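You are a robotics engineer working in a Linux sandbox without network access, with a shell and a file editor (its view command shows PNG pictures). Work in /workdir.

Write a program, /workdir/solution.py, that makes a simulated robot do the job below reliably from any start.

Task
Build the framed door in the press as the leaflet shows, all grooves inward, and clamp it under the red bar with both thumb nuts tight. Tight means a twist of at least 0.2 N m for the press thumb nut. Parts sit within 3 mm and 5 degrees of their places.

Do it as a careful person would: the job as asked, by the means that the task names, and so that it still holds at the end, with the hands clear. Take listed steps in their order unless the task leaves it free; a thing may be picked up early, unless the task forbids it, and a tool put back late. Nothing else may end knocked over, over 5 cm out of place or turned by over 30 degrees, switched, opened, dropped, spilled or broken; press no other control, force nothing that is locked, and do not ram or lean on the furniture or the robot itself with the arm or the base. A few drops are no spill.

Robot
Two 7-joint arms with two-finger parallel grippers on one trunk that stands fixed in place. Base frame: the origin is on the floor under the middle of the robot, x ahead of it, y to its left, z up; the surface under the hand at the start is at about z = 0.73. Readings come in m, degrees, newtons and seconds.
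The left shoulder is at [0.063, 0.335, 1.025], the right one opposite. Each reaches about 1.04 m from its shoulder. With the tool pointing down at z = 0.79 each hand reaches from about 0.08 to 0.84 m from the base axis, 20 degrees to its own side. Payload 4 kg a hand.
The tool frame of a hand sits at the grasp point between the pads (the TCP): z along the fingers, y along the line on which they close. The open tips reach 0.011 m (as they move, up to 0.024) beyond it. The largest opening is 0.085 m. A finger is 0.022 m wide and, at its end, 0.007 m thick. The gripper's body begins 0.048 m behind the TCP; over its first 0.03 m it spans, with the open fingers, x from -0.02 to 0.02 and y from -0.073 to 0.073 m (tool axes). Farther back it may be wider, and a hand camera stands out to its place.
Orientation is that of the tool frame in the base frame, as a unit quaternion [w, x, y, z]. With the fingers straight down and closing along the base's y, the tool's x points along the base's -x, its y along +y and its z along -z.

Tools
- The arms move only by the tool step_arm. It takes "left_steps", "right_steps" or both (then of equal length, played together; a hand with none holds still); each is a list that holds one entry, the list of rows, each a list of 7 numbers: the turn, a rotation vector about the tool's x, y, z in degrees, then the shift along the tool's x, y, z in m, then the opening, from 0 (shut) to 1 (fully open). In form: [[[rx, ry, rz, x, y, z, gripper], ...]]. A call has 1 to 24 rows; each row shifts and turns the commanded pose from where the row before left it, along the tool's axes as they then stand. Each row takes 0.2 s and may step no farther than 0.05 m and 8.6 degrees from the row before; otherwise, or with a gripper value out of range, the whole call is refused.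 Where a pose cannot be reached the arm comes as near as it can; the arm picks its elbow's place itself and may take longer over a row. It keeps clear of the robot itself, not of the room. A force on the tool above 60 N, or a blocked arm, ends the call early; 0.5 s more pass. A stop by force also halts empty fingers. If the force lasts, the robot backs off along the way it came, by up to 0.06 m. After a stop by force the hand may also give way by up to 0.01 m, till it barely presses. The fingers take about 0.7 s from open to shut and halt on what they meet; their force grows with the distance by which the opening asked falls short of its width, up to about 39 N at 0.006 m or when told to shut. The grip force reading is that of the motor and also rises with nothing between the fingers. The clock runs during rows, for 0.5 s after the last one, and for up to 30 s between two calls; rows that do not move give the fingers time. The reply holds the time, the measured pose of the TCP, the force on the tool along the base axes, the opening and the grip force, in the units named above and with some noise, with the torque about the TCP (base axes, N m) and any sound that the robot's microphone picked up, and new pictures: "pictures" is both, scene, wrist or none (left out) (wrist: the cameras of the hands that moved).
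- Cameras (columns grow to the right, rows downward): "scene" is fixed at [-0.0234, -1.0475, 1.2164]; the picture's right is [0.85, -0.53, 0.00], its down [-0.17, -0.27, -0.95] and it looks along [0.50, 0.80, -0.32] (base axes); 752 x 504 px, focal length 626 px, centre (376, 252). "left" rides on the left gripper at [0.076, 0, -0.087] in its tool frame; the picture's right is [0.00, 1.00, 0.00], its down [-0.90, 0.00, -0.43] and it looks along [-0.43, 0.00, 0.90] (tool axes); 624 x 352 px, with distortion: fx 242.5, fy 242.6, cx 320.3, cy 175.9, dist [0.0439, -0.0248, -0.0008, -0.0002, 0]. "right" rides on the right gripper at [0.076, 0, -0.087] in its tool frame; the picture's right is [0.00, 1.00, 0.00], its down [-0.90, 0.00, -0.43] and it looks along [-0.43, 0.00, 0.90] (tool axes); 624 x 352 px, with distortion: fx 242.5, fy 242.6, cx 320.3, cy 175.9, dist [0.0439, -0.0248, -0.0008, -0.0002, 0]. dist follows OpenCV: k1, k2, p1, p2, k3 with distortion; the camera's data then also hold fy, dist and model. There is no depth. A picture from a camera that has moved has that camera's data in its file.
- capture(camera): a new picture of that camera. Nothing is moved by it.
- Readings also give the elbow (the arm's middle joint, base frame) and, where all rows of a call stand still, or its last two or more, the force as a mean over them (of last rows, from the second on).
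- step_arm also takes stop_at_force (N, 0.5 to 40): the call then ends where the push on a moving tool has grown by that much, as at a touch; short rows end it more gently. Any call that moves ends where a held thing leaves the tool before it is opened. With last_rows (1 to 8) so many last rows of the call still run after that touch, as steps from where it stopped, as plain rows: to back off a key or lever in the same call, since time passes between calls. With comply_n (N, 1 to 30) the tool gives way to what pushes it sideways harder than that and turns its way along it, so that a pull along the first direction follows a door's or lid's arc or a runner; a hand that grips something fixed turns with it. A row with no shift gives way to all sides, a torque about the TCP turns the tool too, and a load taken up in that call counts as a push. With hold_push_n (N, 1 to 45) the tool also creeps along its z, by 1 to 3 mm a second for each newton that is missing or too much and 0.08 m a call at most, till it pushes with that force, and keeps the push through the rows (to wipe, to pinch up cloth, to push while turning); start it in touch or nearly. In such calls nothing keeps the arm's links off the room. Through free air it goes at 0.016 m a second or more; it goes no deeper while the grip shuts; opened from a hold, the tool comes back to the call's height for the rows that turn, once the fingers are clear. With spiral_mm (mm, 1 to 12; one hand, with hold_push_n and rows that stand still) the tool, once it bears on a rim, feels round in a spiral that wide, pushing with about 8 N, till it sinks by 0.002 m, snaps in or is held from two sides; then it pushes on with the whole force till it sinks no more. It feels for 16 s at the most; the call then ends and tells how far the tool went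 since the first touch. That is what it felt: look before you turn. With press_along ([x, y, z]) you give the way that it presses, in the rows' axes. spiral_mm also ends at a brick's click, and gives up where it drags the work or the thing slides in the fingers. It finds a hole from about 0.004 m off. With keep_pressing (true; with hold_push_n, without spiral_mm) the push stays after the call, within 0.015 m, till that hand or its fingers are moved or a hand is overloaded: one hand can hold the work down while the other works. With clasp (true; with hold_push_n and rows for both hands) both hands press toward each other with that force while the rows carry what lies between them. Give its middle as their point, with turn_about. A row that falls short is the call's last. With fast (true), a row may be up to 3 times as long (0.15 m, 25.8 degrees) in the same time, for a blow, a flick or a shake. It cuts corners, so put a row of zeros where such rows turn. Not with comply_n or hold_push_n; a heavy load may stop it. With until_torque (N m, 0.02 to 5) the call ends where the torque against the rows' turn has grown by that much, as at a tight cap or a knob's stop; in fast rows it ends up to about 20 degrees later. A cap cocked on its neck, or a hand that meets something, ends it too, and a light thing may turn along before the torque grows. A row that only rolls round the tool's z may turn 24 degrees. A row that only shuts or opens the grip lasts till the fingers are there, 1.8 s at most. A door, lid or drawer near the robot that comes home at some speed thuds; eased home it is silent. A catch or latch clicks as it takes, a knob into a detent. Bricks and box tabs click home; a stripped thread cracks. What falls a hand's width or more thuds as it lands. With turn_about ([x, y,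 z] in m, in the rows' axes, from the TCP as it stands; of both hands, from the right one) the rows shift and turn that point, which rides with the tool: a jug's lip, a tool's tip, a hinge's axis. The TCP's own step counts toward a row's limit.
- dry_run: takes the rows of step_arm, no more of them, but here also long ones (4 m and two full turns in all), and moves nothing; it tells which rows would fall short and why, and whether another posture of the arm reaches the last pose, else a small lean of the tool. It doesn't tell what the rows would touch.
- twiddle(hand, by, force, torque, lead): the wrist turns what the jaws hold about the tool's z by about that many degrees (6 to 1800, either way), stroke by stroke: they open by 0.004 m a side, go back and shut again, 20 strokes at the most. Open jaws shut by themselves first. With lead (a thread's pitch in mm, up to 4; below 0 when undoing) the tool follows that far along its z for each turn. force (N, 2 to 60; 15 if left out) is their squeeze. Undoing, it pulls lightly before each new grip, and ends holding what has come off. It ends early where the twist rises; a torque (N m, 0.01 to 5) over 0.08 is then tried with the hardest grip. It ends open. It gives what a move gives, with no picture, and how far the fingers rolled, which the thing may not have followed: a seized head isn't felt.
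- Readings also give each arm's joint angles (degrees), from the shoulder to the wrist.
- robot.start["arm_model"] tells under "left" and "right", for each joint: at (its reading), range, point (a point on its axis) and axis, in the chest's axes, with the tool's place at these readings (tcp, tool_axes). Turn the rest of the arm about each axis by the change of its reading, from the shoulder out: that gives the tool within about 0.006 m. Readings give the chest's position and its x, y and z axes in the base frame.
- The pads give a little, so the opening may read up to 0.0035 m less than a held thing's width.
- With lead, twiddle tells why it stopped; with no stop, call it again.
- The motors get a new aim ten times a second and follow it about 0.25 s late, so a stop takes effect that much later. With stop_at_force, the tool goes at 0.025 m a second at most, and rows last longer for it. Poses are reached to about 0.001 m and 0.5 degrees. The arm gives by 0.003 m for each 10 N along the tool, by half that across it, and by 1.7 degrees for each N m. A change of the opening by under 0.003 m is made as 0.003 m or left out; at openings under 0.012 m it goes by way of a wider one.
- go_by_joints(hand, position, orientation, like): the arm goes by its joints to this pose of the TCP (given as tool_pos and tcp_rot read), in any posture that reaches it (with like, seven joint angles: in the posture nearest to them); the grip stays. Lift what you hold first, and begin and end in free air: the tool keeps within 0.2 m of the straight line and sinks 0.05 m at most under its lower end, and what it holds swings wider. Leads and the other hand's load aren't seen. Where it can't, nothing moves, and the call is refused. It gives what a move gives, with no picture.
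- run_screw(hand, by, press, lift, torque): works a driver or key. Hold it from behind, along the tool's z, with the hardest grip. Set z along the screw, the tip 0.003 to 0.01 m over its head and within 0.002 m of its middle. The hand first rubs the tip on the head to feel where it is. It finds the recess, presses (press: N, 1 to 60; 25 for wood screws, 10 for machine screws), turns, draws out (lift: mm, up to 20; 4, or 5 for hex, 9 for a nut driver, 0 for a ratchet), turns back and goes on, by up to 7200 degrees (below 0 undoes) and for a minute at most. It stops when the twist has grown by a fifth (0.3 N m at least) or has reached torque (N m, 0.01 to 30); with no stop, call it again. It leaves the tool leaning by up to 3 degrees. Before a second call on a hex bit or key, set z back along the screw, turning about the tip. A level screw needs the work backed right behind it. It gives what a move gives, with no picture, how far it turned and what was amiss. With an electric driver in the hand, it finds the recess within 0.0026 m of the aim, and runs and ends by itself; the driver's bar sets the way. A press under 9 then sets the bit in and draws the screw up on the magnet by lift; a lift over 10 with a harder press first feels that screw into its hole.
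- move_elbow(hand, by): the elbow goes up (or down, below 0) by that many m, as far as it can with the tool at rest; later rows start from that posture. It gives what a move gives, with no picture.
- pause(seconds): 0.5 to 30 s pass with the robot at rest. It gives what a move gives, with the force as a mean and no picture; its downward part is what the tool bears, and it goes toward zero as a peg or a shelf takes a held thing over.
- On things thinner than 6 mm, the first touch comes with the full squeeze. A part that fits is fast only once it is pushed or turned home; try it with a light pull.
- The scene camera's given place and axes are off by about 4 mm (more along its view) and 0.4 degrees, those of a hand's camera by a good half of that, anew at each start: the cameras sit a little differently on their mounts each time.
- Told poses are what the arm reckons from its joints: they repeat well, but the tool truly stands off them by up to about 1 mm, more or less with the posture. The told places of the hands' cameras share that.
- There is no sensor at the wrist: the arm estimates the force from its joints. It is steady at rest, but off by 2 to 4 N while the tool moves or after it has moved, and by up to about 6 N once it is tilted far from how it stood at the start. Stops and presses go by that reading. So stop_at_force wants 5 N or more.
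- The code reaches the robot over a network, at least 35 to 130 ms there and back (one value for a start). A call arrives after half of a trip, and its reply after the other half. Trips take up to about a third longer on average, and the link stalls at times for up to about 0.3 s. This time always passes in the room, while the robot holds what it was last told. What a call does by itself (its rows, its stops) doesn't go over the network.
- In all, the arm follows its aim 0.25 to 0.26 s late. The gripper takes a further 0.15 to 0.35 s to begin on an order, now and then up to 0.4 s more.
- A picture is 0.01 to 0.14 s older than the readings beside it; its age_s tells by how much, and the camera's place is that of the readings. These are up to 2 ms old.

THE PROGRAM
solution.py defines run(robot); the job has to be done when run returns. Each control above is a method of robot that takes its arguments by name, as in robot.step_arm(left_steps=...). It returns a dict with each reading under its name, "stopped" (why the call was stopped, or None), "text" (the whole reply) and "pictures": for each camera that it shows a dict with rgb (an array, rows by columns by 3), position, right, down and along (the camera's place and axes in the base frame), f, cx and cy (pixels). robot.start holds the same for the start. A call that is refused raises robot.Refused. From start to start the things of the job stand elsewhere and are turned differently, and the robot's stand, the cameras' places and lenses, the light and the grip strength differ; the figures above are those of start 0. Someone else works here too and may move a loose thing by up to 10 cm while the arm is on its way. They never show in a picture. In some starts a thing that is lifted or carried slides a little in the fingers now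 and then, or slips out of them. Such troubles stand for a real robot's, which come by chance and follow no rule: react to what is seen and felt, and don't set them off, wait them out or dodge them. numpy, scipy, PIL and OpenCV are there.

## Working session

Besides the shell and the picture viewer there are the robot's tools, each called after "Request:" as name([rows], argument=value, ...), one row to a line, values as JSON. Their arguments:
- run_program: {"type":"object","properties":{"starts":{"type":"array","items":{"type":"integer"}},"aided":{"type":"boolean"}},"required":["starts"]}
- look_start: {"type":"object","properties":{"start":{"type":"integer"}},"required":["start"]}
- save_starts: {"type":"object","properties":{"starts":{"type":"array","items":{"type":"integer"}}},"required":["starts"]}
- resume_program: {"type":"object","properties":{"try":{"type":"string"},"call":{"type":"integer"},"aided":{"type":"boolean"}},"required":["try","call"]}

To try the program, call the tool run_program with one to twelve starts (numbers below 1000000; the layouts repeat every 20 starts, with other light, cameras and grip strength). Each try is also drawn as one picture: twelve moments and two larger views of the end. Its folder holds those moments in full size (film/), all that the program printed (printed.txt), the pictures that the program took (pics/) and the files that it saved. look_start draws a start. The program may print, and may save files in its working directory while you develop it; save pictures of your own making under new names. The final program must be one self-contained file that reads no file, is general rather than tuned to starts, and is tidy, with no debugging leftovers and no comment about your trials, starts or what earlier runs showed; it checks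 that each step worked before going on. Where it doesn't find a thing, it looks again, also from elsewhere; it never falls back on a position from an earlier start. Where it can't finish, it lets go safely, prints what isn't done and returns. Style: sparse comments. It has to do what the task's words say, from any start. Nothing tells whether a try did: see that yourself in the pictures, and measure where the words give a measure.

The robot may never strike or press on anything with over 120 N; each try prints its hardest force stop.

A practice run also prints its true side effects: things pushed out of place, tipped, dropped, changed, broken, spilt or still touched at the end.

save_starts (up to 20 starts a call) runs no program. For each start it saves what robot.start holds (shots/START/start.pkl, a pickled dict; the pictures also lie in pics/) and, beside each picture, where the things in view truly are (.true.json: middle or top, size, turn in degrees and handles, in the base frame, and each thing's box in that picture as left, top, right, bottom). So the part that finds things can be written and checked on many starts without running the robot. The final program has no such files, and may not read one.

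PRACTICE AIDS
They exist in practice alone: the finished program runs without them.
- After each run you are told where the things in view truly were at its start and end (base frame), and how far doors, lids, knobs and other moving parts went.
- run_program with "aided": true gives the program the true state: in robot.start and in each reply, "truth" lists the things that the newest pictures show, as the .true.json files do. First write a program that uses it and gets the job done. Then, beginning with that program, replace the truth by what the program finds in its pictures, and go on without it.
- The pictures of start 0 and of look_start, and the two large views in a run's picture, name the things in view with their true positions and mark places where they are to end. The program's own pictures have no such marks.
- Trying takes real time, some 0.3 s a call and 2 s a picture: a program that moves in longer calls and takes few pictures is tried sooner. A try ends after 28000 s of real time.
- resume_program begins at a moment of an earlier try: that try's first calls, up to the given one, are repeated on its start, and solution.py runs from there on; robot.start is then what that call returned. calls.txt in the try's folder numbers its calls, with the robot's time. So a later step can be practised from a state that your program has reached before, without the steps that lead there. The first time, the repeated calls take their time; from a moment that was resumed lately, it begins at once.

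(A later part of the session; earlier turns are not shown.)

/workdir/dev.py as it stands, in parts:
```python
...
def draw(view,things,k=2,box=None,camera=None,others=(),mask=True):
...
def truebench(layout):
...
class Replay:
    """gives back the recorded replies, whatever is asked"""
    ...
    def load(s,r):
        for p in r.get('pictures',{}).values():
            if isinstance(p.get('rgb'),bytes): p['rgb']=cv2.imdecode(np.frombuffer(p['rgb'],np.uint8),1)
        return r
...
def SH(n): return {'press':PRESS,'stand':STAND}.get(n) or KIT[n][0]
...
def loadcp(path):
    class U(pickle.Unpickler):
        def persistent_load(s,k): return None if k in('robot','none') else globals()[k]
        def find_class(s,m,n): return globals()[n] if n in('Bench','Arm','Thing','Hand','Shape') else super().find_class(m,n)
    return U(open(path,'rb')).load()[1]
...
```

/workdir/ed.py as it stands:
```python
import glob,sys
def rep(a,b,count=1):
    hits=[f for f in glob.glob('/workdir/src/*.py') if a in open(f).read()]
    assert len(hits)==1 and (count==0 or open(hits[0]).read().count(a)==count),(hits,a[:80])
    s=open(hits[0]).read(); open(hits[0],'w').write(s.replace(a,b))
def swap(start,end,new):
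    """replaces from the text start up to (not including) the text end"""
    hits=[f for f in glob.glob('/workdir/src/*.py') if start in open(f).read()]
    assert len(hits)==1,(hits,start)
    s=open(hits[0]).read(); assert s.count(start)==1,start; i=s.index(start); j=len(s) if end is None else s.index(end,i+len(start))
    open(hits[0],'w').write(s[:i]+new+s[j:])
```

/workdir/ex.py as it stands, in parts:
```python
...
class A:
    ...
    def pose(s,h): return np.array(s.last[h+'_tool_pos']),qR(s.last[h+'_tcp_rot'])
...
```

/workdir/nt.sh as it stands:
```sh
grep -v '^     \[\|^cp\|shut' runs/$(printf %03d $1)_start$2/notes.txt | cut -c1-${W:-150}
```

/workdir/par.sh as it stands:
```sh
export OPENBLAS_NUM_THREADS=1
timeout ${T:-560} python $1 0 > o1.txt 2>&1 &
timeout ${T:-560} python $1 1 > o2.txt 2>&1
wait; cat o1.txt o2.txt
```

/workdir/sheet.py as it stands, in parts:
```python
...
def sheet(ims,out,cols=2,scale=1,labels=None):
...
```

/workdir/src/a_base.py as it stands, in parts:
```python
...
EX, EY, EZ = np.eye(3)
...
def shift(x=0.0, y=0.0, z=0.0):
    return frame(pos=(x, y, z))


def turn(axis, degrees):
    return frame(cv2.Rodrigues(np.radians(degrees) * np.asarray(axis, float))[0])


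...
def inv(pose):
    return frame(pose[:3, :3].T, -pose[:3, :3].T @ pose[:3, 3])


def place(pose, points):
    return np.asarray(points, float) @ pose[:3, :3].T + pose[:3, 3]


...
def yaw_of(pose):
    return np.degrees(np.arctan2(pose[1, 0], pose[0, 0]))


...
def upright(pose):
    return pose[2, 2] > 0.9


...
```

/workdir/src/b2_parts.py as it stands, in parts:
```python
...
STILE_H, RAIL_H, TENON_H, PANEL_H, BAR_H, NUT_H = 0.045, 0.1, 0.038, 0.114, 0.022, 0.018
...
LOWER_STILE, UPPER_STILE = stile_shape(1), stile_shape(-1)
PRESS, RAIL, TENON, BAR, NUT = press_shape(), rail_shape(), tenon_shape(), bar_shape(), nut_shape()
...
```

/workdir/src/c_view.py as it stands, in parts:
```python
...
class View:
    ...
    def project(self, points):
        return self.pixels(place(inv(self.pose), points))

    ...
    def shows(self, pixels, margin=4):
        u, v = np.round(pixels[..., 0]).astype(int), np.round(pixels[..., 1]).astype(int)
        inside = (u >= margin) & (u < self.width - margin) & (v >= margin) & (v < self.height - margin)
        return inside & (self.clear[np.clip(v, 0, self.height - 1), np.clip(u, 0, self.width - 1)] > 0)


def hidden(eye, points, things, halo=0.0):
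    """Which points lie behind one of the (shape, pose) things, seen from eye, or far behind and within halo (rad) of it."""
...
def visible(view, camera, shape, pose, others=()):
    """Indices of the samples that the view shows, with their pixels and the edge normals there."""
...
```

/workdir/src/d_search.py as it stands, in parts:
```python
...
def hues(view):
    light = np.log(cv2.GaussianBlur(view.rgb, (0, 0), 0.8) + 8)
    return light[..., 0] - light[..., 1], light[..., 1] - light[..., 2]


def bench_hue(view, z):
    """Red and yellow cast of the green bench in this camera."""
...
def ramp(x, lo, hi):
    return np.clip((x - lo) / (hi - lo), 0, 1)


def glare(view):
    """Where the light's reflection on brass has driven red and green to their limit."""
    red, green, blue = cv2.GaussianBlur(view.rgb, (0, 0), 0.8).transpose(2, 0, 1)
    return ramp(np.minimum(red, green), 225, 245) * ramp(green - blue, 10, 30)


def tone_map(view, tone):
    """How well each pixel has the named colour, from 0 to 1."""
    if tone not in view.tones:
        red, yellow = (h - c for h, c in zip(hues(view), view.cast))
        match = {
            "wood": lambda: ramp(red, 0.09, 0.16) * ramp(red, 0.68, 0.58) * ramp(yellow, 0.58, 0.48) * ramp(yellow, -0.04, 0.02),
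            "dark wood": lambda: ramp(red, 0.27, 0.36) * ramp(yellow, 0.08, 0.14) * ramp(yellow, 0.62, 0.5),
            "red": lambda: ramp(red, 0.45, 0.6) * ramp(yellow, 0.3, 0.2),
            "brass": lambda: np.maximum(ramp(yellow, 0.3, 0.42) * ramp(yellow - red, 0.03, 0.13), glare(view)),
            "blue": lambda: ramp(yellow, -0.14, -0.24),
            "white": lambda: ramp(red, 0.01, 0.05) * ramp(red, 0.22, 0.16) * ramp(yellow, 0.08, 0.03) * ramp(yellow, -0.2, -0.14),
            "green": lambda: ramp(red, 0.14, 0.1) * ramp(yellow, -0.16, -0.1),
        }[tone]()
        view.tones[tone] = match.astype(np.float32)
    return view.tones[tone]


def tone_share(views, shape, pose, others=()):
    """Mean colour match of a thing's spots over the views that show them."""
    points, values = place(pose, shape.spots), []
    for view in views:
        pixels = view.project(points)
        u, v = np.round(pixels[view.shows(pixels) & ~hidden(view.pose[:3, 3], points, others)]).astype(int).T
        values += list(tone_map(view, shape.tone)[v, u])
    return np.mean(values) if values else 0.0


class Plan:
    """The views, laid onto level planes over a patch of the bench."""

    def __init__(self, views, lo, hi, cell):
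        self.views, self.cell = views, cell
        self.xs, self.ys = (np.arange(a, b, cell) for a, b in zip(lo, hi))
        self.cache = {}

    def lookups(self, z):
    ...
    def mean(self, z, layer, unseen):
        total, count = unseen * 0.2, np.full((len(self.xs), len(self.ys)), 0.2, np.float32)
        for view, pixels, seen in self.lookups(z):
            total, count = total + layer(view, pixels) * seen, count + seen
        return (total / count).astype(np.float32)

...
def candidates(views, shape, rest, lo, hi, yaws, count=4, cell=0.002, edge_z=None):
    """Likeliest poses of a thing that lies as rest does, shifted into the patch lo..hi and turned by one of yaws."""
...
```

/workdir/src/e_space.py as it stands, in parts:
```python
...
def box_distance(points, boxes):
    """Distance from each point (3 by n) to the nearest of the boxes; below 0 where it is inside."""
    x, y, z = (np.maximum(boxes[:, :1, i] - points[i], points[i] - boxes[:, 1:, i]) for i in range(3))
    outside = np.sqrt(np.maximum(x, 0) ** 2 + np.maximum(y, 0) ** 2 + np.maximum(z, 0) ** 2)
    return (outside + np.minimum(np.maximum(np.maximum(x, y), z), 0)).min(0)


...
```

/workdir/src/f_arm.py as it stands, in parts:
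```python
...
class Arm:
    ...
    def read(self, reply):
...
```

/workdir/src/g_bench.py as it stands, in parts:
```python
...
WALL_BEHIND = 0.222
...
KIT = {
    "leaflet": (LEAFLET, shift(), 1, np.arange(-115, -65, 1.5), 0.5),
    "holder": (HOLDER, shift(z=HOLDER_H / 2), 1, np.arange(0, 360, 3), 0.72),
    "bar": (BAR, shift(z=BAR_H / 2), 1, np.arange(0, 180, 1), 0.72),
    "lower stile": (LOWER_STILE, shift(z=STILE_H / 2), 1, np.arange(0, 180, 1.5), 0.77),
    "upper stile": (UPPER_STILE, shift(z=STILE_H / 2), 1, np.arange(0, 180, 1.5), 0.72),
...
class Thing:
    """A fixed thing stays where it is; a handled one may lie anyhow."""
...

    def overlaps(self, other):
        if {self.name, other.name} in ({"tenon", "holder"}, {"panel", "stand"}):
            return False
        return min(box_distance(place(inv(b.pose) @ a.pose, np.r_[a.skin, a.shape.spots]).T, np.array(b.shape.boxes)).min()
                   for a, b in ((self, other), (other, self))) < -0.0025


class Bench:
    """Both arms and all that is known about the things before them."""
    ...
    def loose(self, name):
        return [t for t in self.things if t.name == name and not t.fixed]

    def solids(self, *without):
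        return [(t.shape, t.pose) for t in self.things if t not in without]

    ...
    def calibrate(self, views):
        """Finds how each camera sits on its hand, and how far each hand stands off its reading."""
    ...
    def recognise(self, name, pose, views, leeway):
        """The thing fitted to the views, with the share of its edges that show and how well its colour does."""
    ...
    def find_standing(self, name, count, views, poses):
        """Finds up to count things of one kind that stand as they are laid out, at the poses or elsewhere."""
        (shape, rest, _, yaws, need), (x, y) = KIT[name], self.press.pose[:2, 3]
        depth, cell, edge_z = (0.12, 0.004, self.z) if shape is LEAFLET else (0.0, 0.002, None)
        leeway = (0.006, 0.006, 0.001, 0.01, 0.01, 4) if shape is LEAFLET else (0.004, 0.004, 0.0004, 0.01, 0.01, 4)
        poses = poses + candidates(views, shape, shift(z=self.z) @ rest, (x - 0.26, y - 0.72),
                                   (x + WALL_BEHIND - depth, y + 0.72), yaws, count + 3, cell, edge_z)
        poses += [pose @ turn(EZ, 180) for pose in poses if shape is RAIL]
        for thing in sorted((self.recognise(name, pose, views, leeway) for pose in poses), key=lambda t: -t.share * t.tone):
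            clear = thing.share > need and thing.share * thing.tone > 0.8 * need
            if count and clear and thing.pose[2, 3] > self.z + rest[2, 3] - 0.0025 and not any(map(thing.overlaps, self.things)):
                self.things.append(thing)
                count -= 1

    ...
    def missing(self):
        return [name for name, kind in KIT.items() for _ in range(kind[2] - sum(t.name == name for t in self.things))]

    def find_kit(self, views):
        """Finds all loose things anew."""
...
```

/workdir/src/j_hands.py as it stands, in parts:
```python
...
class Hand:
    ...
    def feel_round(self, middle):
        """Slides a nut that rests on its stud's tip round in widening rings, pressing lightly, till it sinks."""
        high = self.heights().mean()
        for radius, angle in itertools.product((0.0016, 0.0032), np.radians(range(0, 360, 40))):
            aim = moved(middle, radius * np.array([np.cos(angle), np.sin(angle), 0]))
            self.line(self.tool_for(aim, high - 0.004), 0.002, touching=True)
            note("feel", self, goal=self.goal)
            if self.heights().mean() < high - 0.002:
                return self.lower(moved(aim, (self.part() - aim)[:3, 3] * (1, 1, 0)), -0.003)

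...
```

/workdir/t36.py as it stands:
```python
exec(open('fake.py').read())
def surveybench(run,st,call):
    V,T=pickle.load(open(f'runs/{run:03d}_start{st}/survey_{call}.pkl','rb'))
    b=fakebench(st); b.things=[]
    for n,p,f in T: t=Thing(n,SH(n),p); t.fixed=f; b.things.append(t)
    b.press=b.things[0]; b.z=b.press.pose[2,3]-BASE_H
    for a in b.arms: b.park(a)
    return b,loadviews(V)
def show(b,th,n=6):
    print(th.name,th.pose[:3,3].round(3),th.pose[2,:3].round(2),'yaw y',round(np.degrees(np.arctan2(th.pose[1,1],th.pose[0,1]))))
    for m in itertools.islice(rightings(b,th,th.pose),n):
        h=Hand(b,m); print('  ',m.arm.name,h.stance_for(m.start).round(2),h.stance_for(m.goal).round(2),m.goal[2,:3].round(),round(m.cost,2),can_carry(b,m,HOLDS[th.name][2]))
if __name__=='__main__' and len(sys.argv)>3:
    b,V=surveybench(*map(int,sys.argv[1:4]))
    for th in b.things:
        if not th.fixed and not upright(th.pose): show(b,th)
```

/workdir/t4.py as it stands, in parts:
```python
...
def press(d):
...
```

```bash
cd /workdir && W=130 bash nt.sh 28 71 | grep -v wide
```

```text
7 hover nut r d[0.2 0 0 0 0 0] 87/89
18 measure nut r 47/55 21/31 v[0.5 -0.1 -0.9 0 -1.5 0]
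### off 1.5 0
22 lower nut r off[0.1 -0.6 13.7 0 -0.1 -0.1] gap24.8 F[2.0 2.0 -1.0] row 6 
23 feel nut r off[-0.5 0.9 13.9 -0.3 -0.1 -0.1] gap24.8 F[-4.0 3.0 5.0] 
24 feel nut r off[-0.5 0.9 13.8 -0.2 -0.2 -0.1] gap24.8 F[-4.0 1.0 5.0] 
25 feel nut r off[-0.5 1.0 13.8 -0.1 -0.2 -0.2] gap24.8 F[-2.0 1.0 5.0] 
26 feel nut r off[-0.5 0.4 13.4 0.1 -0.2 -0.2] gap24.8 F[1.0 -1.0 4.0] 
27 feel nut r off[-0.5 0.1 13.6 0.1 0 -0.1] gap24.8 F[2.0 0 2.0] 
28 feel nut r off[0.3 -0.2 9.6 0 0 -0.1] gap24.8 F[1.0 3.0 1.0] 
29 lower nut r off[0.6 -0.5 6.7 0.1 0 -0.1] gap24.8 F[1.0 2.0 0] row 5 
31 measure nut r 47/53 14/29 v[-0.1 0.2 -1.2 0 -1.2 0]
### in True [([0.633, -0.358, 0.977], 0)]
34 measure nut r 46/53 23/29 v[-0.2 0 0.2 0 -0.4 0]
### off 1.5 180
38 lower nut r off[0.2 0.3 7.8 -0.1 -0.1 0] gap24.8 F[1.0 -1.0 0] row 8 
40 measure nut r 47/52 15/28 v[0.5 -0.1 -0.4 0 -1.1 0]
### in True [([0.633, -0.358, 0.977], 0)]
43 measure nut r 43/53 18/29 v[-0.1 -0.1 0 0 -0.7 0]
### off 2 90
47 lower nut r off[-0.1 0.1 15.4 0.1 0 -0.2] gap24.8 F[2.0 -1.0 0] row 6 
48 feel nut r off[-2.5 0.8 15.7 0 -0.1 -0.2] gap24.8 F[0 -1.0 8.0] 
49 feel nut r off[-2.6 0.8 15.7 0 -0.1 0.2] gap24.8 F[1.0 -2.0 7.0] 
50 feel nut r off[-2.7 0.7 15.7 0.3 0.1 0.2] gap24.8 F[2.0 -2.0 6.0] 
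51 feel nut r off[-2.7 0.3 15.7 0.3 0.1 0.3] gap24.8 F[4.0 -1.0 6.0] 
52 feel nut r off[-2.6 -0.1 15.5 0.3 0.1 0.3] gap24.8 F[4.0 0 6.0] 
53 feel nut r off[-2.6 -0.3 15.5 0.3 0.3 0.4] gap24.8 F[4.0 1.0 6.0] 
54 feel nut r off[-2.5 -0.4 15.4 0.2 0.3 0.4] gap24.8 F[3.0 2.0 6.0] 
55 feel nut r off[-2.4 -0.3 15.4 -0.1 0.2 0.4] gap24.8 F[0 2.0 6.0] 
56 feel nut r off[-2.5 -0.2 15.4 -0.1 0.1 0.3] gap24.8 F[-1.0 2.0 7.0] 
57 feel nut r off[-2.7 1.3 15.5 -0.3 0.1 0.2] gap24.8 F[-2.0 1.0 6.0] 
58 feel nut r off[-3.2 1.6 15.5 -0.1 -0.2 0.1] gap24.8 F[-1.0 -1.0 6.0] 
59 feel nut r off[-3.9 0.9 15.5 0.3 -0.1 0.1] gap24.8 F[2.0 0 5.0] 
60 feel nut r off[-4.3 -1.2 15.5 0.4 0.1 0.2] gap24.8 F[3.0 -2.0 6.0] 
61 feel nut r off[-3.9 -2.1 15.4 0.4 0.2 0.3] gap24.8 F[4.0 0 6.0] 
62 feel nut r off[-2.3 -2.0 15.6 0.3 0.3 0.3] gap24.8 F[2.0 1.0 6.0] 
63 feel nut r off[-1.9 -1.8 15.6 0 0.2 0.4] gap24.8 F[0 2.0 6.0] 
64 feel nut r off[0.5 0.1 10.9 -0.3 0 0.2] gap24.8 F[-3.0 3.0 -2.0] 
65 lower nut r off[0 -0.7 7.7 -0.2 0 0.2] gap24.8 F[-2.0 2.0 0] row 5 
67 measure nut r 44/52 16/27 v[0.1 0.1 0 0 -1.7 0]
### in True [([0.633, -0.358, 0.977], 0)]
70 measure nut r 43/53 18/29 v[0.1 -0.1 -0.2 0 -0.3 0]
### off 2 270
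74 lower nut r off[-1.4 -1.2 8.1 -0.2 0.4 0.3] gap24.8 F[0 2.0 2.0] row 7 
76 measure nut r 45/53 16/27 v[-0.1 0 0.2 0 -1.5 0]
### in True [([0.633, -0.358, 0.977], 0)]
79 measure nut r 44/53 20/30 v[0 -0.1 -0.1 0 -0.5 0]
### off 2.5 45
83 lower nut r off[-0.4 0.1 15.4 0.1 -0.1 0] gap24.8 F[2.0 1.0 0] row 6 
84 feel nut r off[-2.9 2.0 15.4 0.1 -0.1 0] gap24.8 F[-2.0 0 6.0] 
85 feel nut r off[-3.0 2.0 15.4 0.2 -0.2 0.1] gap24.8 F[-1.0 -1.0 6.0] 
86 feel nut r off[-3.1 2.0 15.4 0.3 -0.3 -0.1] gap24.8 F[0 -1.0 5.0] 
87 feel nut r off[-3.1 1.9 15.5 0.5 -0.1 0] gap24.8 F[3.0 -2.0 5.0] 
88 feel nut r off[-3.1 0.9 15.4 0.5 0 0] gap24.8 F[3.0 1.0 5.0] 
89 feel nut r off[-3.0 0.9 15.4 0.4 0.1 0.2] gap24.8 F[3.0 3.0 5.0] 
90 feel nut r off[-2.9 0.9 15.4 0.3 0.2 0.2] gap24.8 F[2.0 4.0 5.0] 
91 feel nut r off[-2.8 1.2 15.4 0.1 0.1 0.2] gap24.8 F[-1.0 4.0 6.0] 
92 feel nut r off[-2.7 2.0 15.3 0.1 0 0.2] gap24.8 F[-1.0 2.0 6.0] 
93 feel nut r off[-3.1 3.4 15.5 0.1 -0.1 0] gap24.8 F[-1.0 1.0 6.0] 
94 feel nut r off[-3.2 3.4 15.5 0.4 -0.2 -0.1] gap24.8 F[0 -1.0 8.0] 
95 feel nut r off[-3.8 3.1 15.5 0.5 -0.1 0] gap24.8 F[3.0 -2.0 6.0] 
96 feel nut r off[-4.2 0.9 15.6 0.6 0 0] gap24.8 F[5.0 -3.0 7.0] 
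97 feel nut r off[-4.0 0 15.5 0.6 0 0.1] gap24.8 F[5.0 -1.0 6.0] 
98 feel nut r off[-2.8 -0.4 15.2 0.4 0.2 0.2] gap24.8 F[4.0 2.0 7.0] 
99 feel nut r off[-2.7 -0.4 15.2 0.2 0.1 0.2] gap24.8 F[1.0 2.0 8.0] 
100 feel nut r off[-1.9 0.7 15.2 0 0.1 0.2] gap24.8 F[-4.0 5.0 7.0] 
101 feel nut r off[-1.8 0.8 15.2 -0.2 -0.1 0.1] gap24.8 F[-6.0 3.0 7.0] 
103 measure nut r 43/52 15/27 v[0 0.2 -0.1 0 0.3 0]
### in False [([0.635, -0.356, 0.984], 3)]
106 measure nut r 43/52 21/28 v[0 0 0 0 -0.1 0]
### off 2.5 200
110 lower nut r off[-1.0 1.3 7.9 0.1 0.2 0.2] gap24.8 F[2.0 0 0] row 8 
112 measure nut r 45/53 16/27 v[0 -0.1 0.1 0 -1.6 0]
### in True [([0.633, -0.358, 0.977], 0)]
115 measure nut r 46/54 19/29 v[0 -0.1 0 0 -0.4 0]
### off 3.5 130
119 lower nut r off[-0.1 0.5 15.2 0.2 -0.2 0] gap24.8 F[1.0 0 -1.0] row 5 
120 feel nut r off[-2.0 -2.1 15.2 -0.2 0.1 -0.1] gap24.8 F[-2.0 0 5.0] 
121 feel nut r off[-2.1 -2.1 15.2 -0.1 0 -0.2] gap24.8 F[-1.0 0 5.0] 
122 feel nut r off[-2.2 -2.1 15.2 0.1 0 -0.1] gap24.8 F[0 -1.0 5.0] 
123 feel nut r off[-2.2 -2.2 15.2 0.4 0 -0.1] gap24.8 F[2.0 -1.0 4.0] 
124 feel nut r off[-2.2 -2.7 15.2 0.3 0.2 0] gap24.8 F[3.0 2.0 5.0] 
125 feel nut r off[-2.0 -3.3 15.1 0.3 0.2 0] gap24.8 F[5.0 3.0 4.0] 
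126 feel nut r off[-1.9 -3.4 15.2 0.1 0.3 0.1] gap24.8 F[3.0 4.0 5.0] 
127 feel nut r off[-1.8 -3.2 15.2 0 0.3 0.1] gap24.8 F[0 4.0 5.0] 
128 feel nut r off[-1.9 -2.5 15.2 -0.2 0.1 0.1] gap24.8 F[0 3.0 5.0] 
129 feel nut r off[-2.8 -0.1 14.9 -0.1 0 -0.1] gap24.8 F[0 2.0 4.0] 
130 feel nut r off[-2.9 -0.2 14.9 0.1 -0.1 -0.1] gap24.8 F[2.0 0 4.0] 
131 feel nut r off[-3.5 -1.5 15.0 0.3 0 0] gap24.8 F[4.0 1.0 5.0] 
132 feel nut r off[-3.8 -3.5 15.1 0.3 0.2 0] gap24.8 F[5.0 1.0 4.0] 
133 feel nut r off[-3.5 -4.6 15.2 0.4 0.3 0] gap24.8 F[4.0 2.0 4.0] 
134 feel nut r off[-2.9 -5.0 15.3 0.2 0.4 0.2] gap24.8 F[2.0 4.0 4.0] 
135 feel nut r off[-1.4 -4.3 15.1 0.1 0.5 0.2] gap24.8 F[1.0 5.0 5.0] 
136 feel nut r off[-0.9 -2.4 15.2 0 0.3 0.1] gap24.8 F[-1.0 2.0 5.0] 
137 feel nut r off[-0.2 -0.5 10.8 -0.2 0 -0.1] gap24.8 F[1.0 1.0 -2.0] 
138 lower nut r off[0.6 0 7.5 -0.2 0.1 -0.1] gap24.8 F[0 -3.0 -1.0] row 5 
140 measure nut r 45/54 12/24 v[0.5 0 -0.2 0 -1.8 0]
### in True [([0.633, -0.358, 0.977], 0)]
143 measure nut r 41/52 21/27 v[-0.5 0.5 0 0 1.6 0]
### off 3.5 310
147 lower nut r off[-0.1 0.4 15.7 0.2 0.1 0.1] gap24.8 F[0 2.0 0] row 5 
148 feel nut r off[1.4 3.9 15.7 0.2 0.1 0.1] gap24.8 F[-1.0 1.0 6.0] 
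149 feel nut r off[1.4 3.9 15.7 0.1 0 0.1] gap24.8 F[-1.0 1.0 5.0] 
150 feel nut r off[1.3 3.9 15.7 0.3 0 -0.1] gap24.8 F[1.0 0 5.0] 
151 feel nut r off[1.3 3.5 15.7 0.2 -0.1 -0.1] gap24.8 F[4.0 0 4.0] 
152 feel nut r off[1.1 3.2 15.4 0.3 0 -0.1] gap24.8 F[4.0 1.0 4.0] 
153 feel nut r off[1.3 3.1 15.4 0.2 0.1 0.1] gap24.8 F[4.0 2.0 4.0] 
154 feel nut r off[1.3 3.1 15.4 0 0.2 0.2] gap24.8 F[2.0 3.0 4.0] 
155 feel nut r off[1.4 3.4 15.4 -0.2 0.1 0] gap24.8 F[0 4.0 6.0] 
156 feel nut r off[1.4 3.6 15.4 -0.1 0 0] gap24.8 F[0 2.0 5.0] 
157 feel nut r off[1.2 5.0 15.7 -0.2 -0.1 0] gap24.8 F[-2.0 1.0 5.0] 
158 feel nut r off[1.1 5.1 15.7 0 -0.3 -0.1] gap24.8 F[-1.0 -1.0 5.0] 
159 feel nut r off[0.7 4.4 15.5 0.2 -0.2 -0.2] gap24.8 F[2.0 -2.0 4.0] 
160 feel nut r off[0.2 2.6 15.3 0.3 0 -0.1] gap24.8 F[4.0 -1.0 4.0] 
161 feel nut r off[0.3 1.5 15.4 0.4 0.1 0.1] gap24.8 F[6.0 0 5.0] 
162 feel nut r off[1.2 1.1 15.7 0.2 0.2 0.2] gap24.8 F[2.0 3.0 3.0] 
163 feel nut r off[2.1 2.0 15.6 0 0.2 0.2] gap24.8 F[0 4.0 5.0] 
164 feel nut r off[2.9 3.3 15.5 -0.2 0.1 0] gap24.8 F[0 2.0 6.0] 
165 feel nut r off[2.9 5.3 15.6 -0.2 -0.1 0] gap24.8 F[-1.0 0 5.0] 
167 measure nut r 43/52 18/27 v[0.1 0.1 0.1 0 0.5 0]
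### in False [([0.638, -0.362, 0.984], 0)]
170 measure nut r 40/53 19/27 v[0 0.1 0 0 -1.0 0]
173 lower nut r off[0.6 -1.4 7.2 -0.4 -0.1 -0.1] gap24.8 F[1.0 1.0 0] row 6 
175 measure nut r 45/52 11/23 v[0.4 -0.5 -0.6 0 -1.9 0]
twiddle 770.0 None [20.1]
twiddle 740.0 None [20.5]
twiddle 630.0 the twist at the wrist rose to the torque asked for [21.6]
twiddle 480.0 the twist at the wrist rose to the torque asked for [21.4]
```

```bash
cd /workdir && cat > e2.py <<'EOF'
from ed import *
rep("itertools.product((0.0016, 0.0032), np.radians","itertools.product((0.003, 0.0045), np.radians")
EOF
python e2.py; cat > t38.py <<'EOF'
exec(open('t36.py').read())
say=print
b,V=surveybench(24,70,29); b.things=[b.press]; b.find_kit(V); print(b.missing(),[t.pose[:3,3] for t in b.loose('nut')])
b,V=surveybench(24,70,472)
for t in b.loose('nut'): t.handled=True
b.find_kit(V); print(b.missing(),[(t.pose[:3,3],t.pose[2,:3],t.handled) for t in b.loose('nut')])
for th in b.loose('nut'):
    if not upright(th.pose): t0=time.time(); show(b,th); print(time.time()-t0)
pickle.dump([(t.name,t.pose,t.fixed) for t in b.things],open('v/things70.pkl','wb'))
EOF
python t38.py; cat t34.py
```

```text
   stray lower stile (array([ 0.528, -0.73 ,  0.903]), array([0.67, 0.59, 0.46]), np.float64(0.63), np.int64(57), np.float32(0.85))
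['lower stile'] [array([ 0.7587, -0.1077,  0.7385]), array([ 0.4833, -0.4131,  0.738 ])]
   stray nut (array([ 0.796, -0.117,  0.739]), array([ 0.  ,  0.04, -1.  ]), np.float64(0.82), np.int64(775), np.float32(1.0))
[] [(array([ 0.4834, -0.413 ,  0.7381]), array([-0.,  0.,  1.]), False), (array([ 0.796 , -0.1171,  0.7384]), array([ 0.,  0., -1.]), True)]
nut [ 0.796 -0.117  0.738] [ 0.  0. -1.] yaw y -73
   right [   0.79   -0.12    0.76 -123.13   35.  ] [  0.48  -0.03   0.75  90.   -55.  ] [1. 0. 0.] 3.85 True
   right [   0.79   -0.12    0.76 -123.13   35.  ] [  0.48   0.05   0.75  90.   -55.  ] [1. 0. 0.] 3.85 True
   right [   0.79   -0.12    0.76 -123.13   35.  ] [  0.48  -0.11   0.75  90.   -55.  ] [1. 0. 0.] 3.85 True
   right [   0.79   -0.12    0.76 -123.13   35.  ] [  0.48   0.13   0.75  90.   -55.  ] [1. 0. 0.] 3.85 True
   right [   0.79   -0.13    0.76 -123.13   39.  ] [  0.47   0.14   0.75  45.   -51.  ] [1. 0. 0.] 3.98 True
   right [   0.79   -0.13    0.76 -123.13   39.  ] [  0.48  -0.07   0.75 -90.   -51.  ] [1. 0. 0.] 3.98 True
10.110132694244385
exec(open('fake.py').read())
def say(*a):
    if 'drag' in a[0]: out.append('DRAG %s %s'%(a[2][0],a[3][:2]))
for st in ([46,49,53],[54,43,40])[int(sys.argv[1])]:
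  for k in range(9):
    f=f'runs/022_start{st}/found_{k}.pkl'
    if not os.path.exists(f) or ('S' in os.environ and f'{st}/{k}' not in os.environ['S']): continue
    b=fakebench(st); b.things=[Thing(n,SH(n),p) for n,p in pickle.load(open(f,'rb'))]; b.press=b.things[0]; b.z=b.press.pose[2,3]-BASE_H
    for a in b.arms: b.park(a)
    th=b.things[-1]; t0=time.time(); out=[f'{st}/{k} {th.name} {(th.pose[:3,3]-b.press.pose[:3,3]).round(2)[:2]} {th.pose[2,:3].round(1)}']
    if upright(th.pose): continue
    for _ in range(5):
        if upright(th.pose): out.append('OK'); break
        m=next((m for m in rightings(b,th,th.pose) if can_carry(b,m,HOLDS[th.name][2])),None)
        if not m:
            try: drag(b,th); [b.park(a) for a in b.arms]; continue
            except Trouble as e: out.append(str(e)); break
        h=Hand(b,m); s0,s1=h.stance_for(m.start),h.stance_for(m.goal)
        out.append(f'| {m.arm.name[0]} w{m.width*1e3:.0f} {s0[4]:.0f}>{s1[4]:.0f} r{np.degrees(np.arcsin((m.start@inv(m.grip))[2,1])):.0f} c{m.cost:.1f} {"xyz"[up_axis(m.goal)]}'); th.pose=tidied(th.shape,m.goal,b.z)
    print(*out,round(time.time()-t0),flush=True)
```

```bash
cd /workdir && cat > t38.py <<'EOF'
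exec(open('t36.py').read())
b2,V2=surveybench(24,70,56); p=b2.loose('lower stile')[0].pose
b,V=surveybench(24,70,29)
for v in (V,V2):
    t=b.recognise('lower stile',p,v,(0.004, 0.004, 0.0004, 0.01, 0.01, 4)); print(t.pose[:3,3],yaw_of(t.pose),t.share,t.tone,t.support)
x,y=b.press.pose[:2,3]
print([(q[:2,3].round(3),round(yaw_of(q))) for q in candidates(V,LOWER_STILE,shift(z=b.z+STILE_H/2),(x-.26,y-.72),(x+WALL_BEHIND,y+.72),KIT['lower stile'][3],4,.002,None)])
ims=[draw(v,[(LOWER_STILE,p)],2,'auto',others=b.solids()) for v in V if len(visible(v,v.pose,LOWER_STILE,p,b.solids())[0])>8]
sheet(ims,'v/a.png',3,1)
EOF
python t38.py
```

```text
[0.4387 0.1064 0.7527] 90.26317012037636 0.973218555714969 0.0 1979
[0.4388 0.1066 0.7525] 90.19741259908174 0.9363768819815445 0.0 1797
[(array([0.445, 0.107]), 90), (array([0.435, 0.107]), 92), (array([0.433, 0.143]), 90), (array([0.445, 0.141]), 90)]
```

View /workdir/v/a.png

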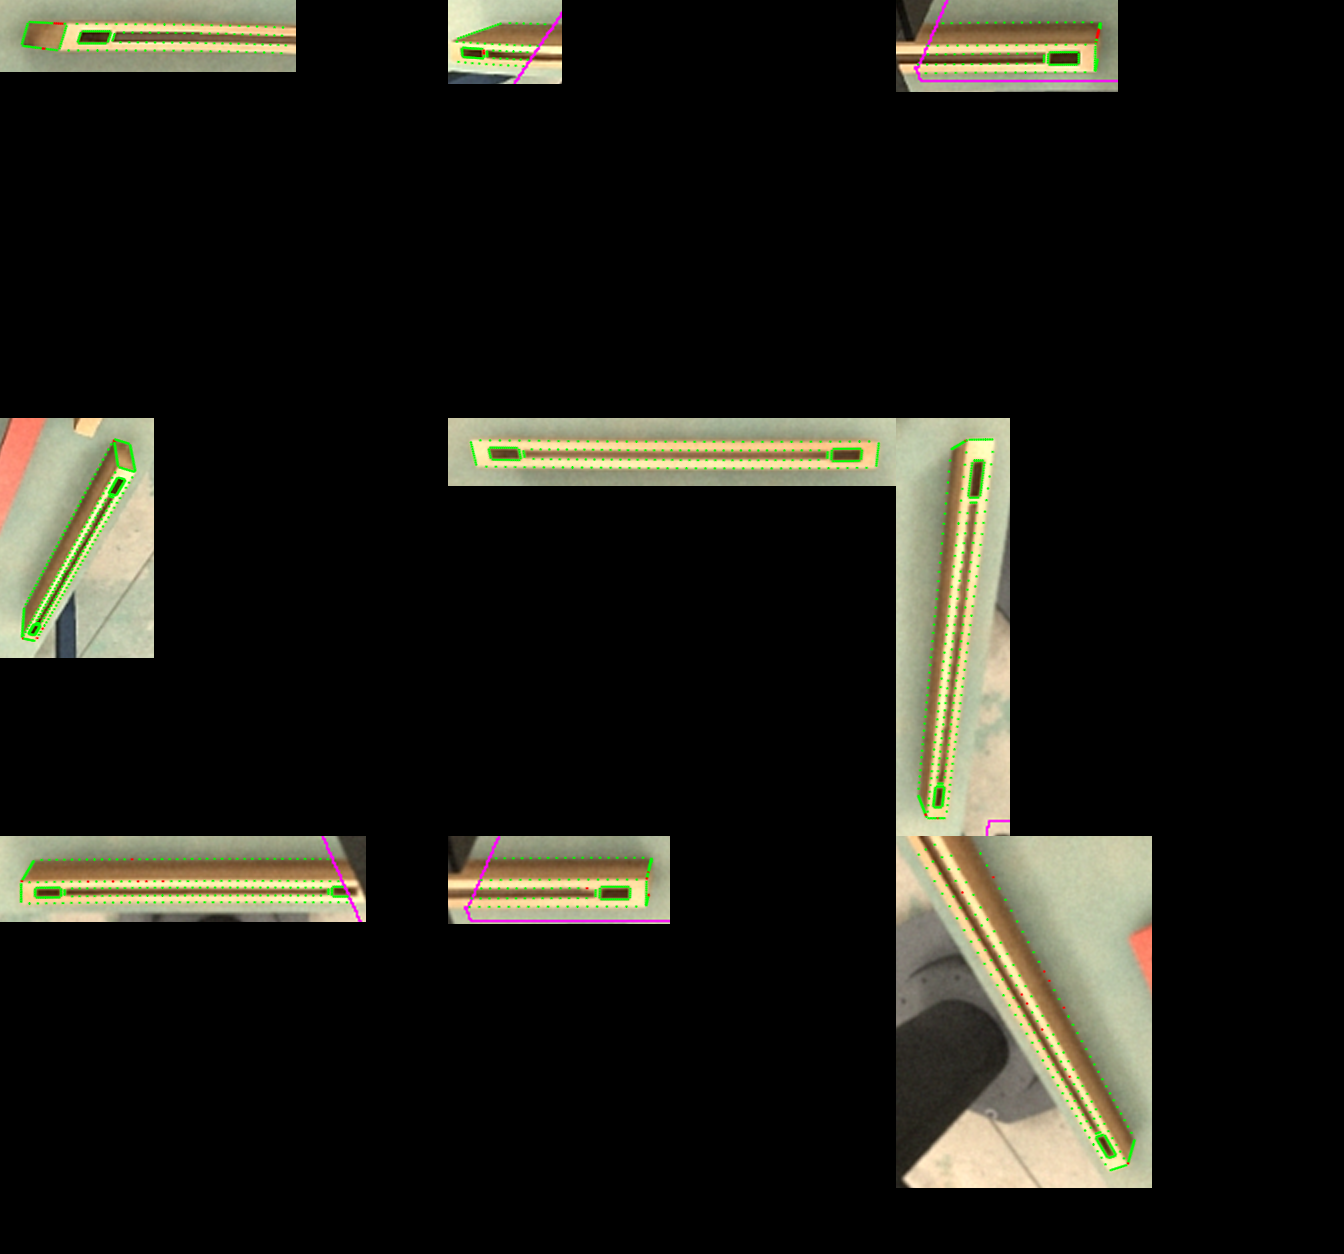

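```bash
cd /workdir && cat > t39.py <<'EOF'
exec(open('fake.py').read())
ds=sorted(glob.glob('runs/02[134]_start*'))[int(sys.argv[1])::2]
for d in ds:
    if 'S' in os.environ and d[-2:] not in os.environ['S'].split(): continue
    f='v/first_'+d[5:]+'.pkl'
    R=Replay(d); b=Bench(R)
    for a in b.arms: a.cast=a.view.cast=bench_hue(a.view,b.z)
    cp=loadcp(d+'/cp_0.pkl')[0]; b.press=Thing('press',PRESS,cp.press.pose); b.things=[b.press]; V=[]
    for n,k,r in R.log[1:]:
        for a in b.arms:
            if a.name in r.get('pictures',{}) and len(V)<12: a.read(R.load(r)); V.append(a.view)
    del R
    b.calibrate(V); b.find_kit(V); o=[]
    for t in b.things:
        if hasattr(t,'share'):
            m=min((np.linalg.norm(c.pose[:3,3]-t.pose[:3,3]) for c in cp.things if c.name==t.name),default=9)
            marg=min(t.share-KIT[t.name][4],t.share*t.tone-.8*KIT[t.name][4])
            if m>.002 or marg<.12 or t.handled: o.append(f'{t.name}:{t.share:.2f}/{t.tone:.2f}/{m*1e3:.0f}'+'S'*t.handled)
    print(d[-2:],b.missing() or '',*o,flush=True)
EOF
T=570 bash par.sh t39.py | sort
```

```text
45  panel:0.68/1.00/1 tenon:0.71/1.00/1
46 
47 
48 
49  tenon:0.71/1.00/1 tenon:0.64/1.00/1
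50 
51 
52 ['upper stile'] rail:0.87/0.97/216 tenon:0.77/1.00/52 tenon:0.82/0.94/104 nut:0.97/0.90/244
53 
54 
55 
56 
60 
61  tenon:0.72/1.00/0
62 
63  panel:0.67/1.00/0 tenon:0.71/1.00/0 tenon:0.69/1.00/0
64 
65 
66  rail:0.77/1.00/1
67 
68 
69 
70 ['lower stile'] upper stile:0.94/0.89/328 nut:0.83/0.86/411
71 
72 
73  leaflet:0.91/0.99/8
74 
75  leaflet:0.92/1.00/3 panel:0.72/1.00/0
76 
77 
```

```bash
cd /workdir && head -8 runs/021_start52/notes.txt | cut -c1-200; cat > t38.py <<'EOF'
exec(open('fake.py').read())
ims=[]
for d,nm in (('runs/021_start52','upper stile'),('runs/024_start70','lower stile')):
    R=Replay(d); b=Bench(R)
    for a in b.arms: a.cast=a.view.cast=bench_hue(a.view,b.z)
    cp=loadcp(d+'/cp_0.pkl')[0]; b.press=Thing('press',PRESS,cp.press.pose); b.things=[b.press]; V=[]
    for n,k,r in R.log[1:]:
        for a in b.arms:
            if a.name in r.get('pictures',{}) and len(V)<12: a.read(R.load(r)); V.append(a.view)
    b.calibrate(V); p=truebench(int(d[-2:])).loose(nm)[0].pose; sh=SH(nm)
    t=b.recognise(nm,p,V,(0.004, 0.004, 0.0004, 0.01, 0.01, 4)); print(t.pose[:3,3],yaw_of(t.pose),t.share,t.tone,t.support)
    x,y=b.press.pose[:2,3]
    print([(q[:2,3].round(3),round(yaw_of(q))) for q in candidates(V,sh,shift(z=b.z+STILE_H/2),(x-.26,y-.72),(x+WALL_BEHIND,y+.72),KIT[nm][3],4,.002,None)])
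    for v in V:
        px=v.project(place(t.pose,sh.spots)); px=px[v.shows(px)].round().astype(int)
        if len(px):
            red,yel=(h[px[:,1],px[:,0]]-c for h,c in zip(hues(v),v.cast))
            print('   ',v.name,len(px),'red',red.mean().round(2),'yel',yel.mean().round(2),tone_map(v,'wood')[px[:,1],px[:,0]].mean().round(2), np.median(v.rgb[px[:,1],px[:,0]],0).round())
EOF
python t38.py; sed -n 28,62p src/b2_parts.py
```

```text
   unwind right [-168.  -18. -116.   74.  -17.   97.  140.] [-27.  10.   3.  76.  -1.  94. 120.] None
29 survey missing ['upper stile']
56 survey missing []
cp 0 call 56
== lower stile left [270.   3.]
   unwind right [-169.  -18. -117.   75.  -16.   97.  139.] [-27.  10.   3.  76.  -1.  93. 120.] None
62 hover lower stile l d[0.3 0.4 0.1 0 0 0] 185/185
65 shut lower stile l gap18.0 F[1.0 0 -2.0] 
[ 0.3032 -0.3883  0.7519] -83.03129274651192 0.9554413024850043 0.7938659 1063
[(array([ 0.304, -0.009]), 94), (array([0.302, 0.003]), 94), (array([0.302, 0.025]), 94), (array([0.3  , 0.051]), 94)]
    right 24 red 0.12 yel 0.1 0.36 [255. 230. 179.]
    right 2 red 0.13 yel 0.07 0.62 [243. 215. 170.]
    right 24 red 0.2 yel 0.12 0.86 [226. 180. 134.]
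    right 24 red 0.24 yel 0.18 0.79 [203. 158. 113.]
    right 8 red 0.24 yel 0.17 0.78 [206. 161. 116.]
    right 18 red 0.24 yel 0.18 0.82 [202. 160. 114.]
    left 17 red 0.2 yel 0.11 0.97 [251. 220. 179.]
    left 5 red 0.28 yel 0.2 1.0 [119.  87.  57.]
    left 8 red 0.28 yel 0.18 1.0 [182. 139. 103.]
    left 24 red 0.25 yel 0.18 0.92 [188. 146. 109.]
[0.4387 0.1064 0.7526] -89.73679593826871 0.9661016949152542 0.8857319 1980
[(array([0.445, 0.107]), 90), (array([0.435, 0.107]), 92), (array([0.433, 0.143]), 90), (array([0.445, 0.141]), 90)]
    right 15 red 0.29 yel 0.15 1.0 [123.  94.  71.]
    right 5 red 0.19 yel 0.17 0.48 [255. 247. 187.]
    right 10 red 0.27 yel 0.19 1.0 [172. 136.  94.]
    right 24 red 0.23 yel 0.18 0.85 [166. 128.  83.]
    left 24 red 0.31 yel 0.18 1.0 [148. 110.  76.]
    left 24 red 0.18 yel 0.14 0.95 [233. 198. 142.]
    left 22 red 0.22 yel 0.19 0.71 [200. 165. 116.]
    left 10 red 0.25 yel 0.19 0.98 [201. 164. 116.]
    left 20 red 0.23 yel 0.19 0.82 [208. 174. 122.]
    s = Shape(tone)
    half = np.array([length, width, height]) / 2
    s.block(-half, half, soft=-half[2])
    s.spots = list(itertools.product(*(np.linspace(-h, h, 2 * n + 1)[1::2] for h, n in zip(half, counts))))
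    return s


def stile_shape(up):
    s = box_shape("wood", 0.3, 0.018, STILE_H, (12, 1, 2))
    for x0, x1, half in ((0.1159, 0.1381, 0.00415), (-0.1381, -0.1159, 0.00415), (-0.1129, 0.1129, 0.0033)):
        s.opening(x0, x1, half, up * STILE_H / 2, up)
    return s.done()


def rail_shape():
    """The groove is on the +x side."""
    s = box_shape("wood", 0.045, 0.018, RAIL_H, (3, 1, 4))
    x, g = 0.0225, 0.0034
    s.rows = [r for r in s.rows if r[0] < x - 1e-6 or abs(r[1]) > g]
    for up in (-1, 1):
        z = up * RAIL_H / 2
        s.opening(-0.0106, 0.0116, 0.00415, z, up)
        s.chain([(x, -g, z), (x - 0.008, -g, z), (x - 0.008, g, z), (x, g, z)], EZ * up)
        s.edge((x, up * g, -RAIL_H / 2), (x, up * g, RAIL_H / 2), EX, EX)
    return s.done()


def tenon_shape():
    s = Shape("dark wood")
    half, cut, rise = np.array([0.011, 0.004, TENON_H / 2]), 0.0014, 0.0024
    corners = [np.array(c) for c in ((1, -1, 1), (1, 1, 1), (-1, 1, 1), (-1, -1, 1))]
    faces = [EX, EY, -EX, -EY]
    for i, up in itertools.product(range(4), (-1, 1)):
        ends = [corners[j % 4] * (1, 1, up) for j in (i, i + 1)]
        foot, top = [e * (half - (0, 0, rise)) for e in ends], [e * (half - (cut, cut, 0)) for e in ends]
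```

```bash
cd /workdir && cat > e2.py <<'EOF'
from ed import *
swap('def glare(view):','class Plan:','''def tone_map(view, tone):
    """How well each pixel has the named colour, from 0 to 1. Wood and brass may glare so that their hue is lost."""
    if tone not in view.tones:
        red, yellow = (h - c for h, c in zip(hues(view), view.cast))
        match = {
            "wood": lambda: ramp(red, 0.09, 0.16) * ramp(red, 0.68, 0.58) * ramp(yellow, 0.58, 0.48) * ramp(yellow, -0.04, 0.02),
            "dark wood": lambda: ramp(red, 0.27, 0.36) * ramp(yellow, 0.08, 0.14) * ramp(yellow, 0.62, 0.5),
            "red": lambda: ramp(red, 0.45, 0.6) * ramp(yellow, 0.3, 0.2),
            "brass": lambda: ramp(yellow, 0.3, 0.42) * ramp(yellow - red, 0.03, 0.13),
            "blue": lambda: ramp(yellow, -0.14, -0.24),
            "white": lambda: ramp(red, 0.01, 0.05) * ramp(red, 0.22, 0.16) * ramp(yellow, 0.08, 0.03) * ramp(yellow, -0.2, -0.14),
        }[tone]()
        if tone in ("wood", "brass"):
            brightest = view.rgb[..., int(tone == "brass")]
            match = np.maximum(match, ramp(brightest, 232, 250) * ramp(yellow, -0.1, -0.04) * ramp(red, -0.03, 0.02))
        view.tones[tone] = match.astype(np.float32)
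    return view.tones[tone]


def tone_share(views, shape, pose, others=()):
    """Mean colour match of a thing's spots over the views that show them."""
    points, values = place(pose, shape.spots), []
    for view in views:
        pixels = view.project(points)
        u, v = np.round(pixels[view.shows(pixels) & ~hidden(view.pose[:3, 3], points, others)]).astype(int).T
        values += list(tone_map(view, shape.tone)[v, u])
    return np.mean(values) if values else 0.0


''')
rep('''        poses = poses + candidates(views, shape, shift(z=self.z) @ rest, (x - 0.26, y - 0.72),
                                   (x + WALL_BEHIND - depth, y + 0.72), yaws, count + 3, cell, edge_z)
        poses += [pose @ turn(EZ, 180) for pose in poses if shape is RAIL]
''','''        likely = candidates(views, shape, shift(z=self.z) @ rest, (x - 0.26, y - 0.72),
                            (x + WALL_BEHIND - depth, y + 0.72), yaws, 30, cell, edge_z)
        poses = poses + [pose for pose in likely if not any(t.holds(pose[:3, 3]) for t in self.things)][:count + 4]
        poses += [pose @ turn(EZ, 180) for pose in poses if shape is RAIL]
        poses += [pose @ shift(y=off) for pose in poses for off in (-0.005, 0.005) if shape is LOWER_STILE]
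''')
rep('''    def overlaps(self, other):''','''    def holds(self, point):
        """Whether the point lies well inside it."""
        return self.name not in ("holder", "stand") and box_distance(place(inv(self.pose), [point]).T, np.array(self.shape.boxes))[0] < -0.002

    def overlaps(self, other):''')
EOF
python e2.py; grep -n '"green"' src/*.py; T=575 bash par.sh t39.py | sort
```

```text
45  panel:0.68/1.00/1 tenon:0.71/1.00/1
46 
47 
48 
49  tenon:0.71/1.00/1 tenon:0.64/1.00/1
50 
51 
52  rail:0.87/0.97/216 tenon:0.77/1.00/52 tenon:0.82/0.94/104 nut:0.97/0.95/244
53 
54 
55 
56 
60 
61  tenon:0.72/1.00/0
62 
63  panel:0.67/1.00/0 tenon:0.71/1.00/0 tenon:0.69/1.00/0
64 
65 
66  rail:0.77/1.00/1
67 
68 
69 
70  nut:0.95/0.86/411
71 
72 
73  leaflet:0.91/0.99/8
74 
75  leaflet:0.92/1.00/3 panel:0.72/1.00/0
76 
77 
```

```bash
cd /workdir; cat > t38.py <<'EOF'
exec(open('fake.py').read())
cp=loadcp('runs/021_start52/cp_0.pkl')[0]
for t in cp.things: print(t.name,t.pose[:3,3].round(3))
print([(t.name,t.pose[:2,3].round(3).tolist()) for t in truebench(52).things if t.name in('rail','nut','tenon')])
EOF
python t38.py; (T=575 bash par.sh t16.py)
```

```text
press [ 0.484 -0.179  0.747]
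leaflet [0.554 0.215 0.732]
holder [0.438 0.156 0.738]
bar [ 0.367 -0.167  0.74 ]
lower stile [ 0.303 -0.009  0.752]
upper stile [ 0.303 -0.388  0.752]
panel [ 0.499 -0.573  0.791]
rail [0.3   0.191 0.779]
rail [0.299 0.191 0.779]
tenon [0.414 0.13  0.755]
tenon [0.414 0.13  0.754]
tenon [0.414 0.078 0.755]
tenon [0.414 0.078 0.755]
nut [ 0.589 -0.415  0.738]
nut [ 0.589 -0.415  0.738]
stand [ 0.499 -0.573  0.741]
[('rail', [0.512, 0.152]), ('rail', [0.3, 0.191]), ('tenon', [0.414, 0.233]), ('tenon', [0.414, 0.181]), ('tenon', [0.414, 0.129]), ('tenon', [0.414, 0.077]), ('nut', [0.588, -0.416]), ('nut', [0.379, -0.541])]
0 [ 0.48 -0.18] 22 1865 l:R3 t:R11 t:L11 r:R15 rD:R15 p:R3 t:R3 t:R3 u:L15 b:R3 n:R-0 n:L-0
2 [ 0.48 -0.03] 17 1952 l:L3 t:L11 t:R11 r:R11 r:L11 p:R3 t:L3 t:R3 u:L3 b:R3 n:R0 nD:L0
4 [ 0.63 -0.08] 18 1854 l:R3 t:R11 t:L11 r:L31 r:L11 p:R3 t:R15 t:L3 u:R3 b:R3 n:R-0 nD:L-0
6 [ 0.58 -0.08] 18 1786 l:R3 t:R11 t:L11 r:L23 r:L11 p:R3 t:R19 t:L3 u:R3 b:R3 n:R-0 nD:L0
8 [ 0.53 -0.13] 11 1734 l:R3 t:L15 t:L11 r:R11 r:R-1 p:R3 t:R3 t:L3 u:R3 b:R3 n:R-0 n:L-0
10 [ 0.63 -0.08] 19 1924 l:R3 t:L27 t:L11 r:L31 r:L11 p:R7 t:R-13 t:L3 u:R3 b:R3 n:R-0 nD:L-0
12 [ 0.48 -0.18] 11 1695 l:L3 t:R11 t:L11 r:R11 r:L15 p:R3 t:R3 t:R3 u:L-13 b:R3 n:R0 n:R-0
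14 [ 0.48 -0.13] 14 1838 l:R3 t:L11 t:L11 r:L15 r:L-1 p:R3 t:R3 t:L3 u:L-1 b:R3 n:R0 n:R-0
16 [ 0.48 -0.03] 12 1861 l:R3 t:L11 t:R11 r:L11 r:L15 p:R3 t:L3 t:R3 u:L3 b:L3 n:R-0 n:L-0
18 [ 0.63 -0.13] 17 1801 l:R3 t:R11 t:L11 r:L39 r:L-1 p:R3 t:R-1 t:L3 u:R3 b:R3 n:R0 nD:L-0
1 [ 0.53 -0.18] 12 1718 l:L3 t:R11 t:L19 r:R11 r:L11 p:R3 t:R3 t:L3 u:R3 b:R7 n:R0 n:R0
3 [ 0.48 -0.03] 12 1836 l:R-1 t:L11 t:L11 r:L11 r:R15 p:R3 t:L3 t:L3 u:L3 b:L3 n:R0 n:R-0
5 [ 0.48 -0.18] 12 1845 l:L19 t:R11 t:L11 r:R11 r:L-25 p:R3 t:R3 t:L3 u:L3 b:R3 n:R-0 n:R0
7 [ 0.58 -0.13] 14 1818 l:L3 t:R11 t:L11 r:L27 r:L11 p:R3 t:R3 t:L3 u:R3 b:R3 n:R0 n:R0
9 [ 0.64 -0.13] 35 2136 l:R3 t:R11 t:R11 rD:R15 OUT-20 rD:R11 OUT-20 p:R3 t:R7 t:L3 u:R3 b:R3 n:R-0 nD:L0
11 [ 0.63 -0.18] 14 1801 l:R3 t:R11 t:R23 r:R43 r:L3 p:R3 t:R3 t:L11 u:R3 b:R3 n:R0 n:R0
13 [ 0.59 -0.08] 18 1838 l:R3 t:R11 t:L11 r:R15 r:L11 p:R3 t:R11 t:L3 u:R3 b:R3 n:R-0 nD:L0
15 [ 0.48 -0.08] 12 1799 l:L11 t:L15 t:R23 r:R15 r:L11 p:R3 t:R3 t:L3 u:L3 b:L3 n:R-0 n:L0
17 [ 0.48 -0.03] 12 1802 l:L3 t:L11 t:L11 r:L11 r:L15 p:R3 t:L3 t:L3 u:L3 b:L3 n:R-0 n:R0
19 [ 0.58 -0.13] 13 1722 l:L3 t:R11 t:L11 r:R15 r:R-1 p:R3 t:R3 t:L3 u:R3 b:R3 n:R0 n:R-0
```

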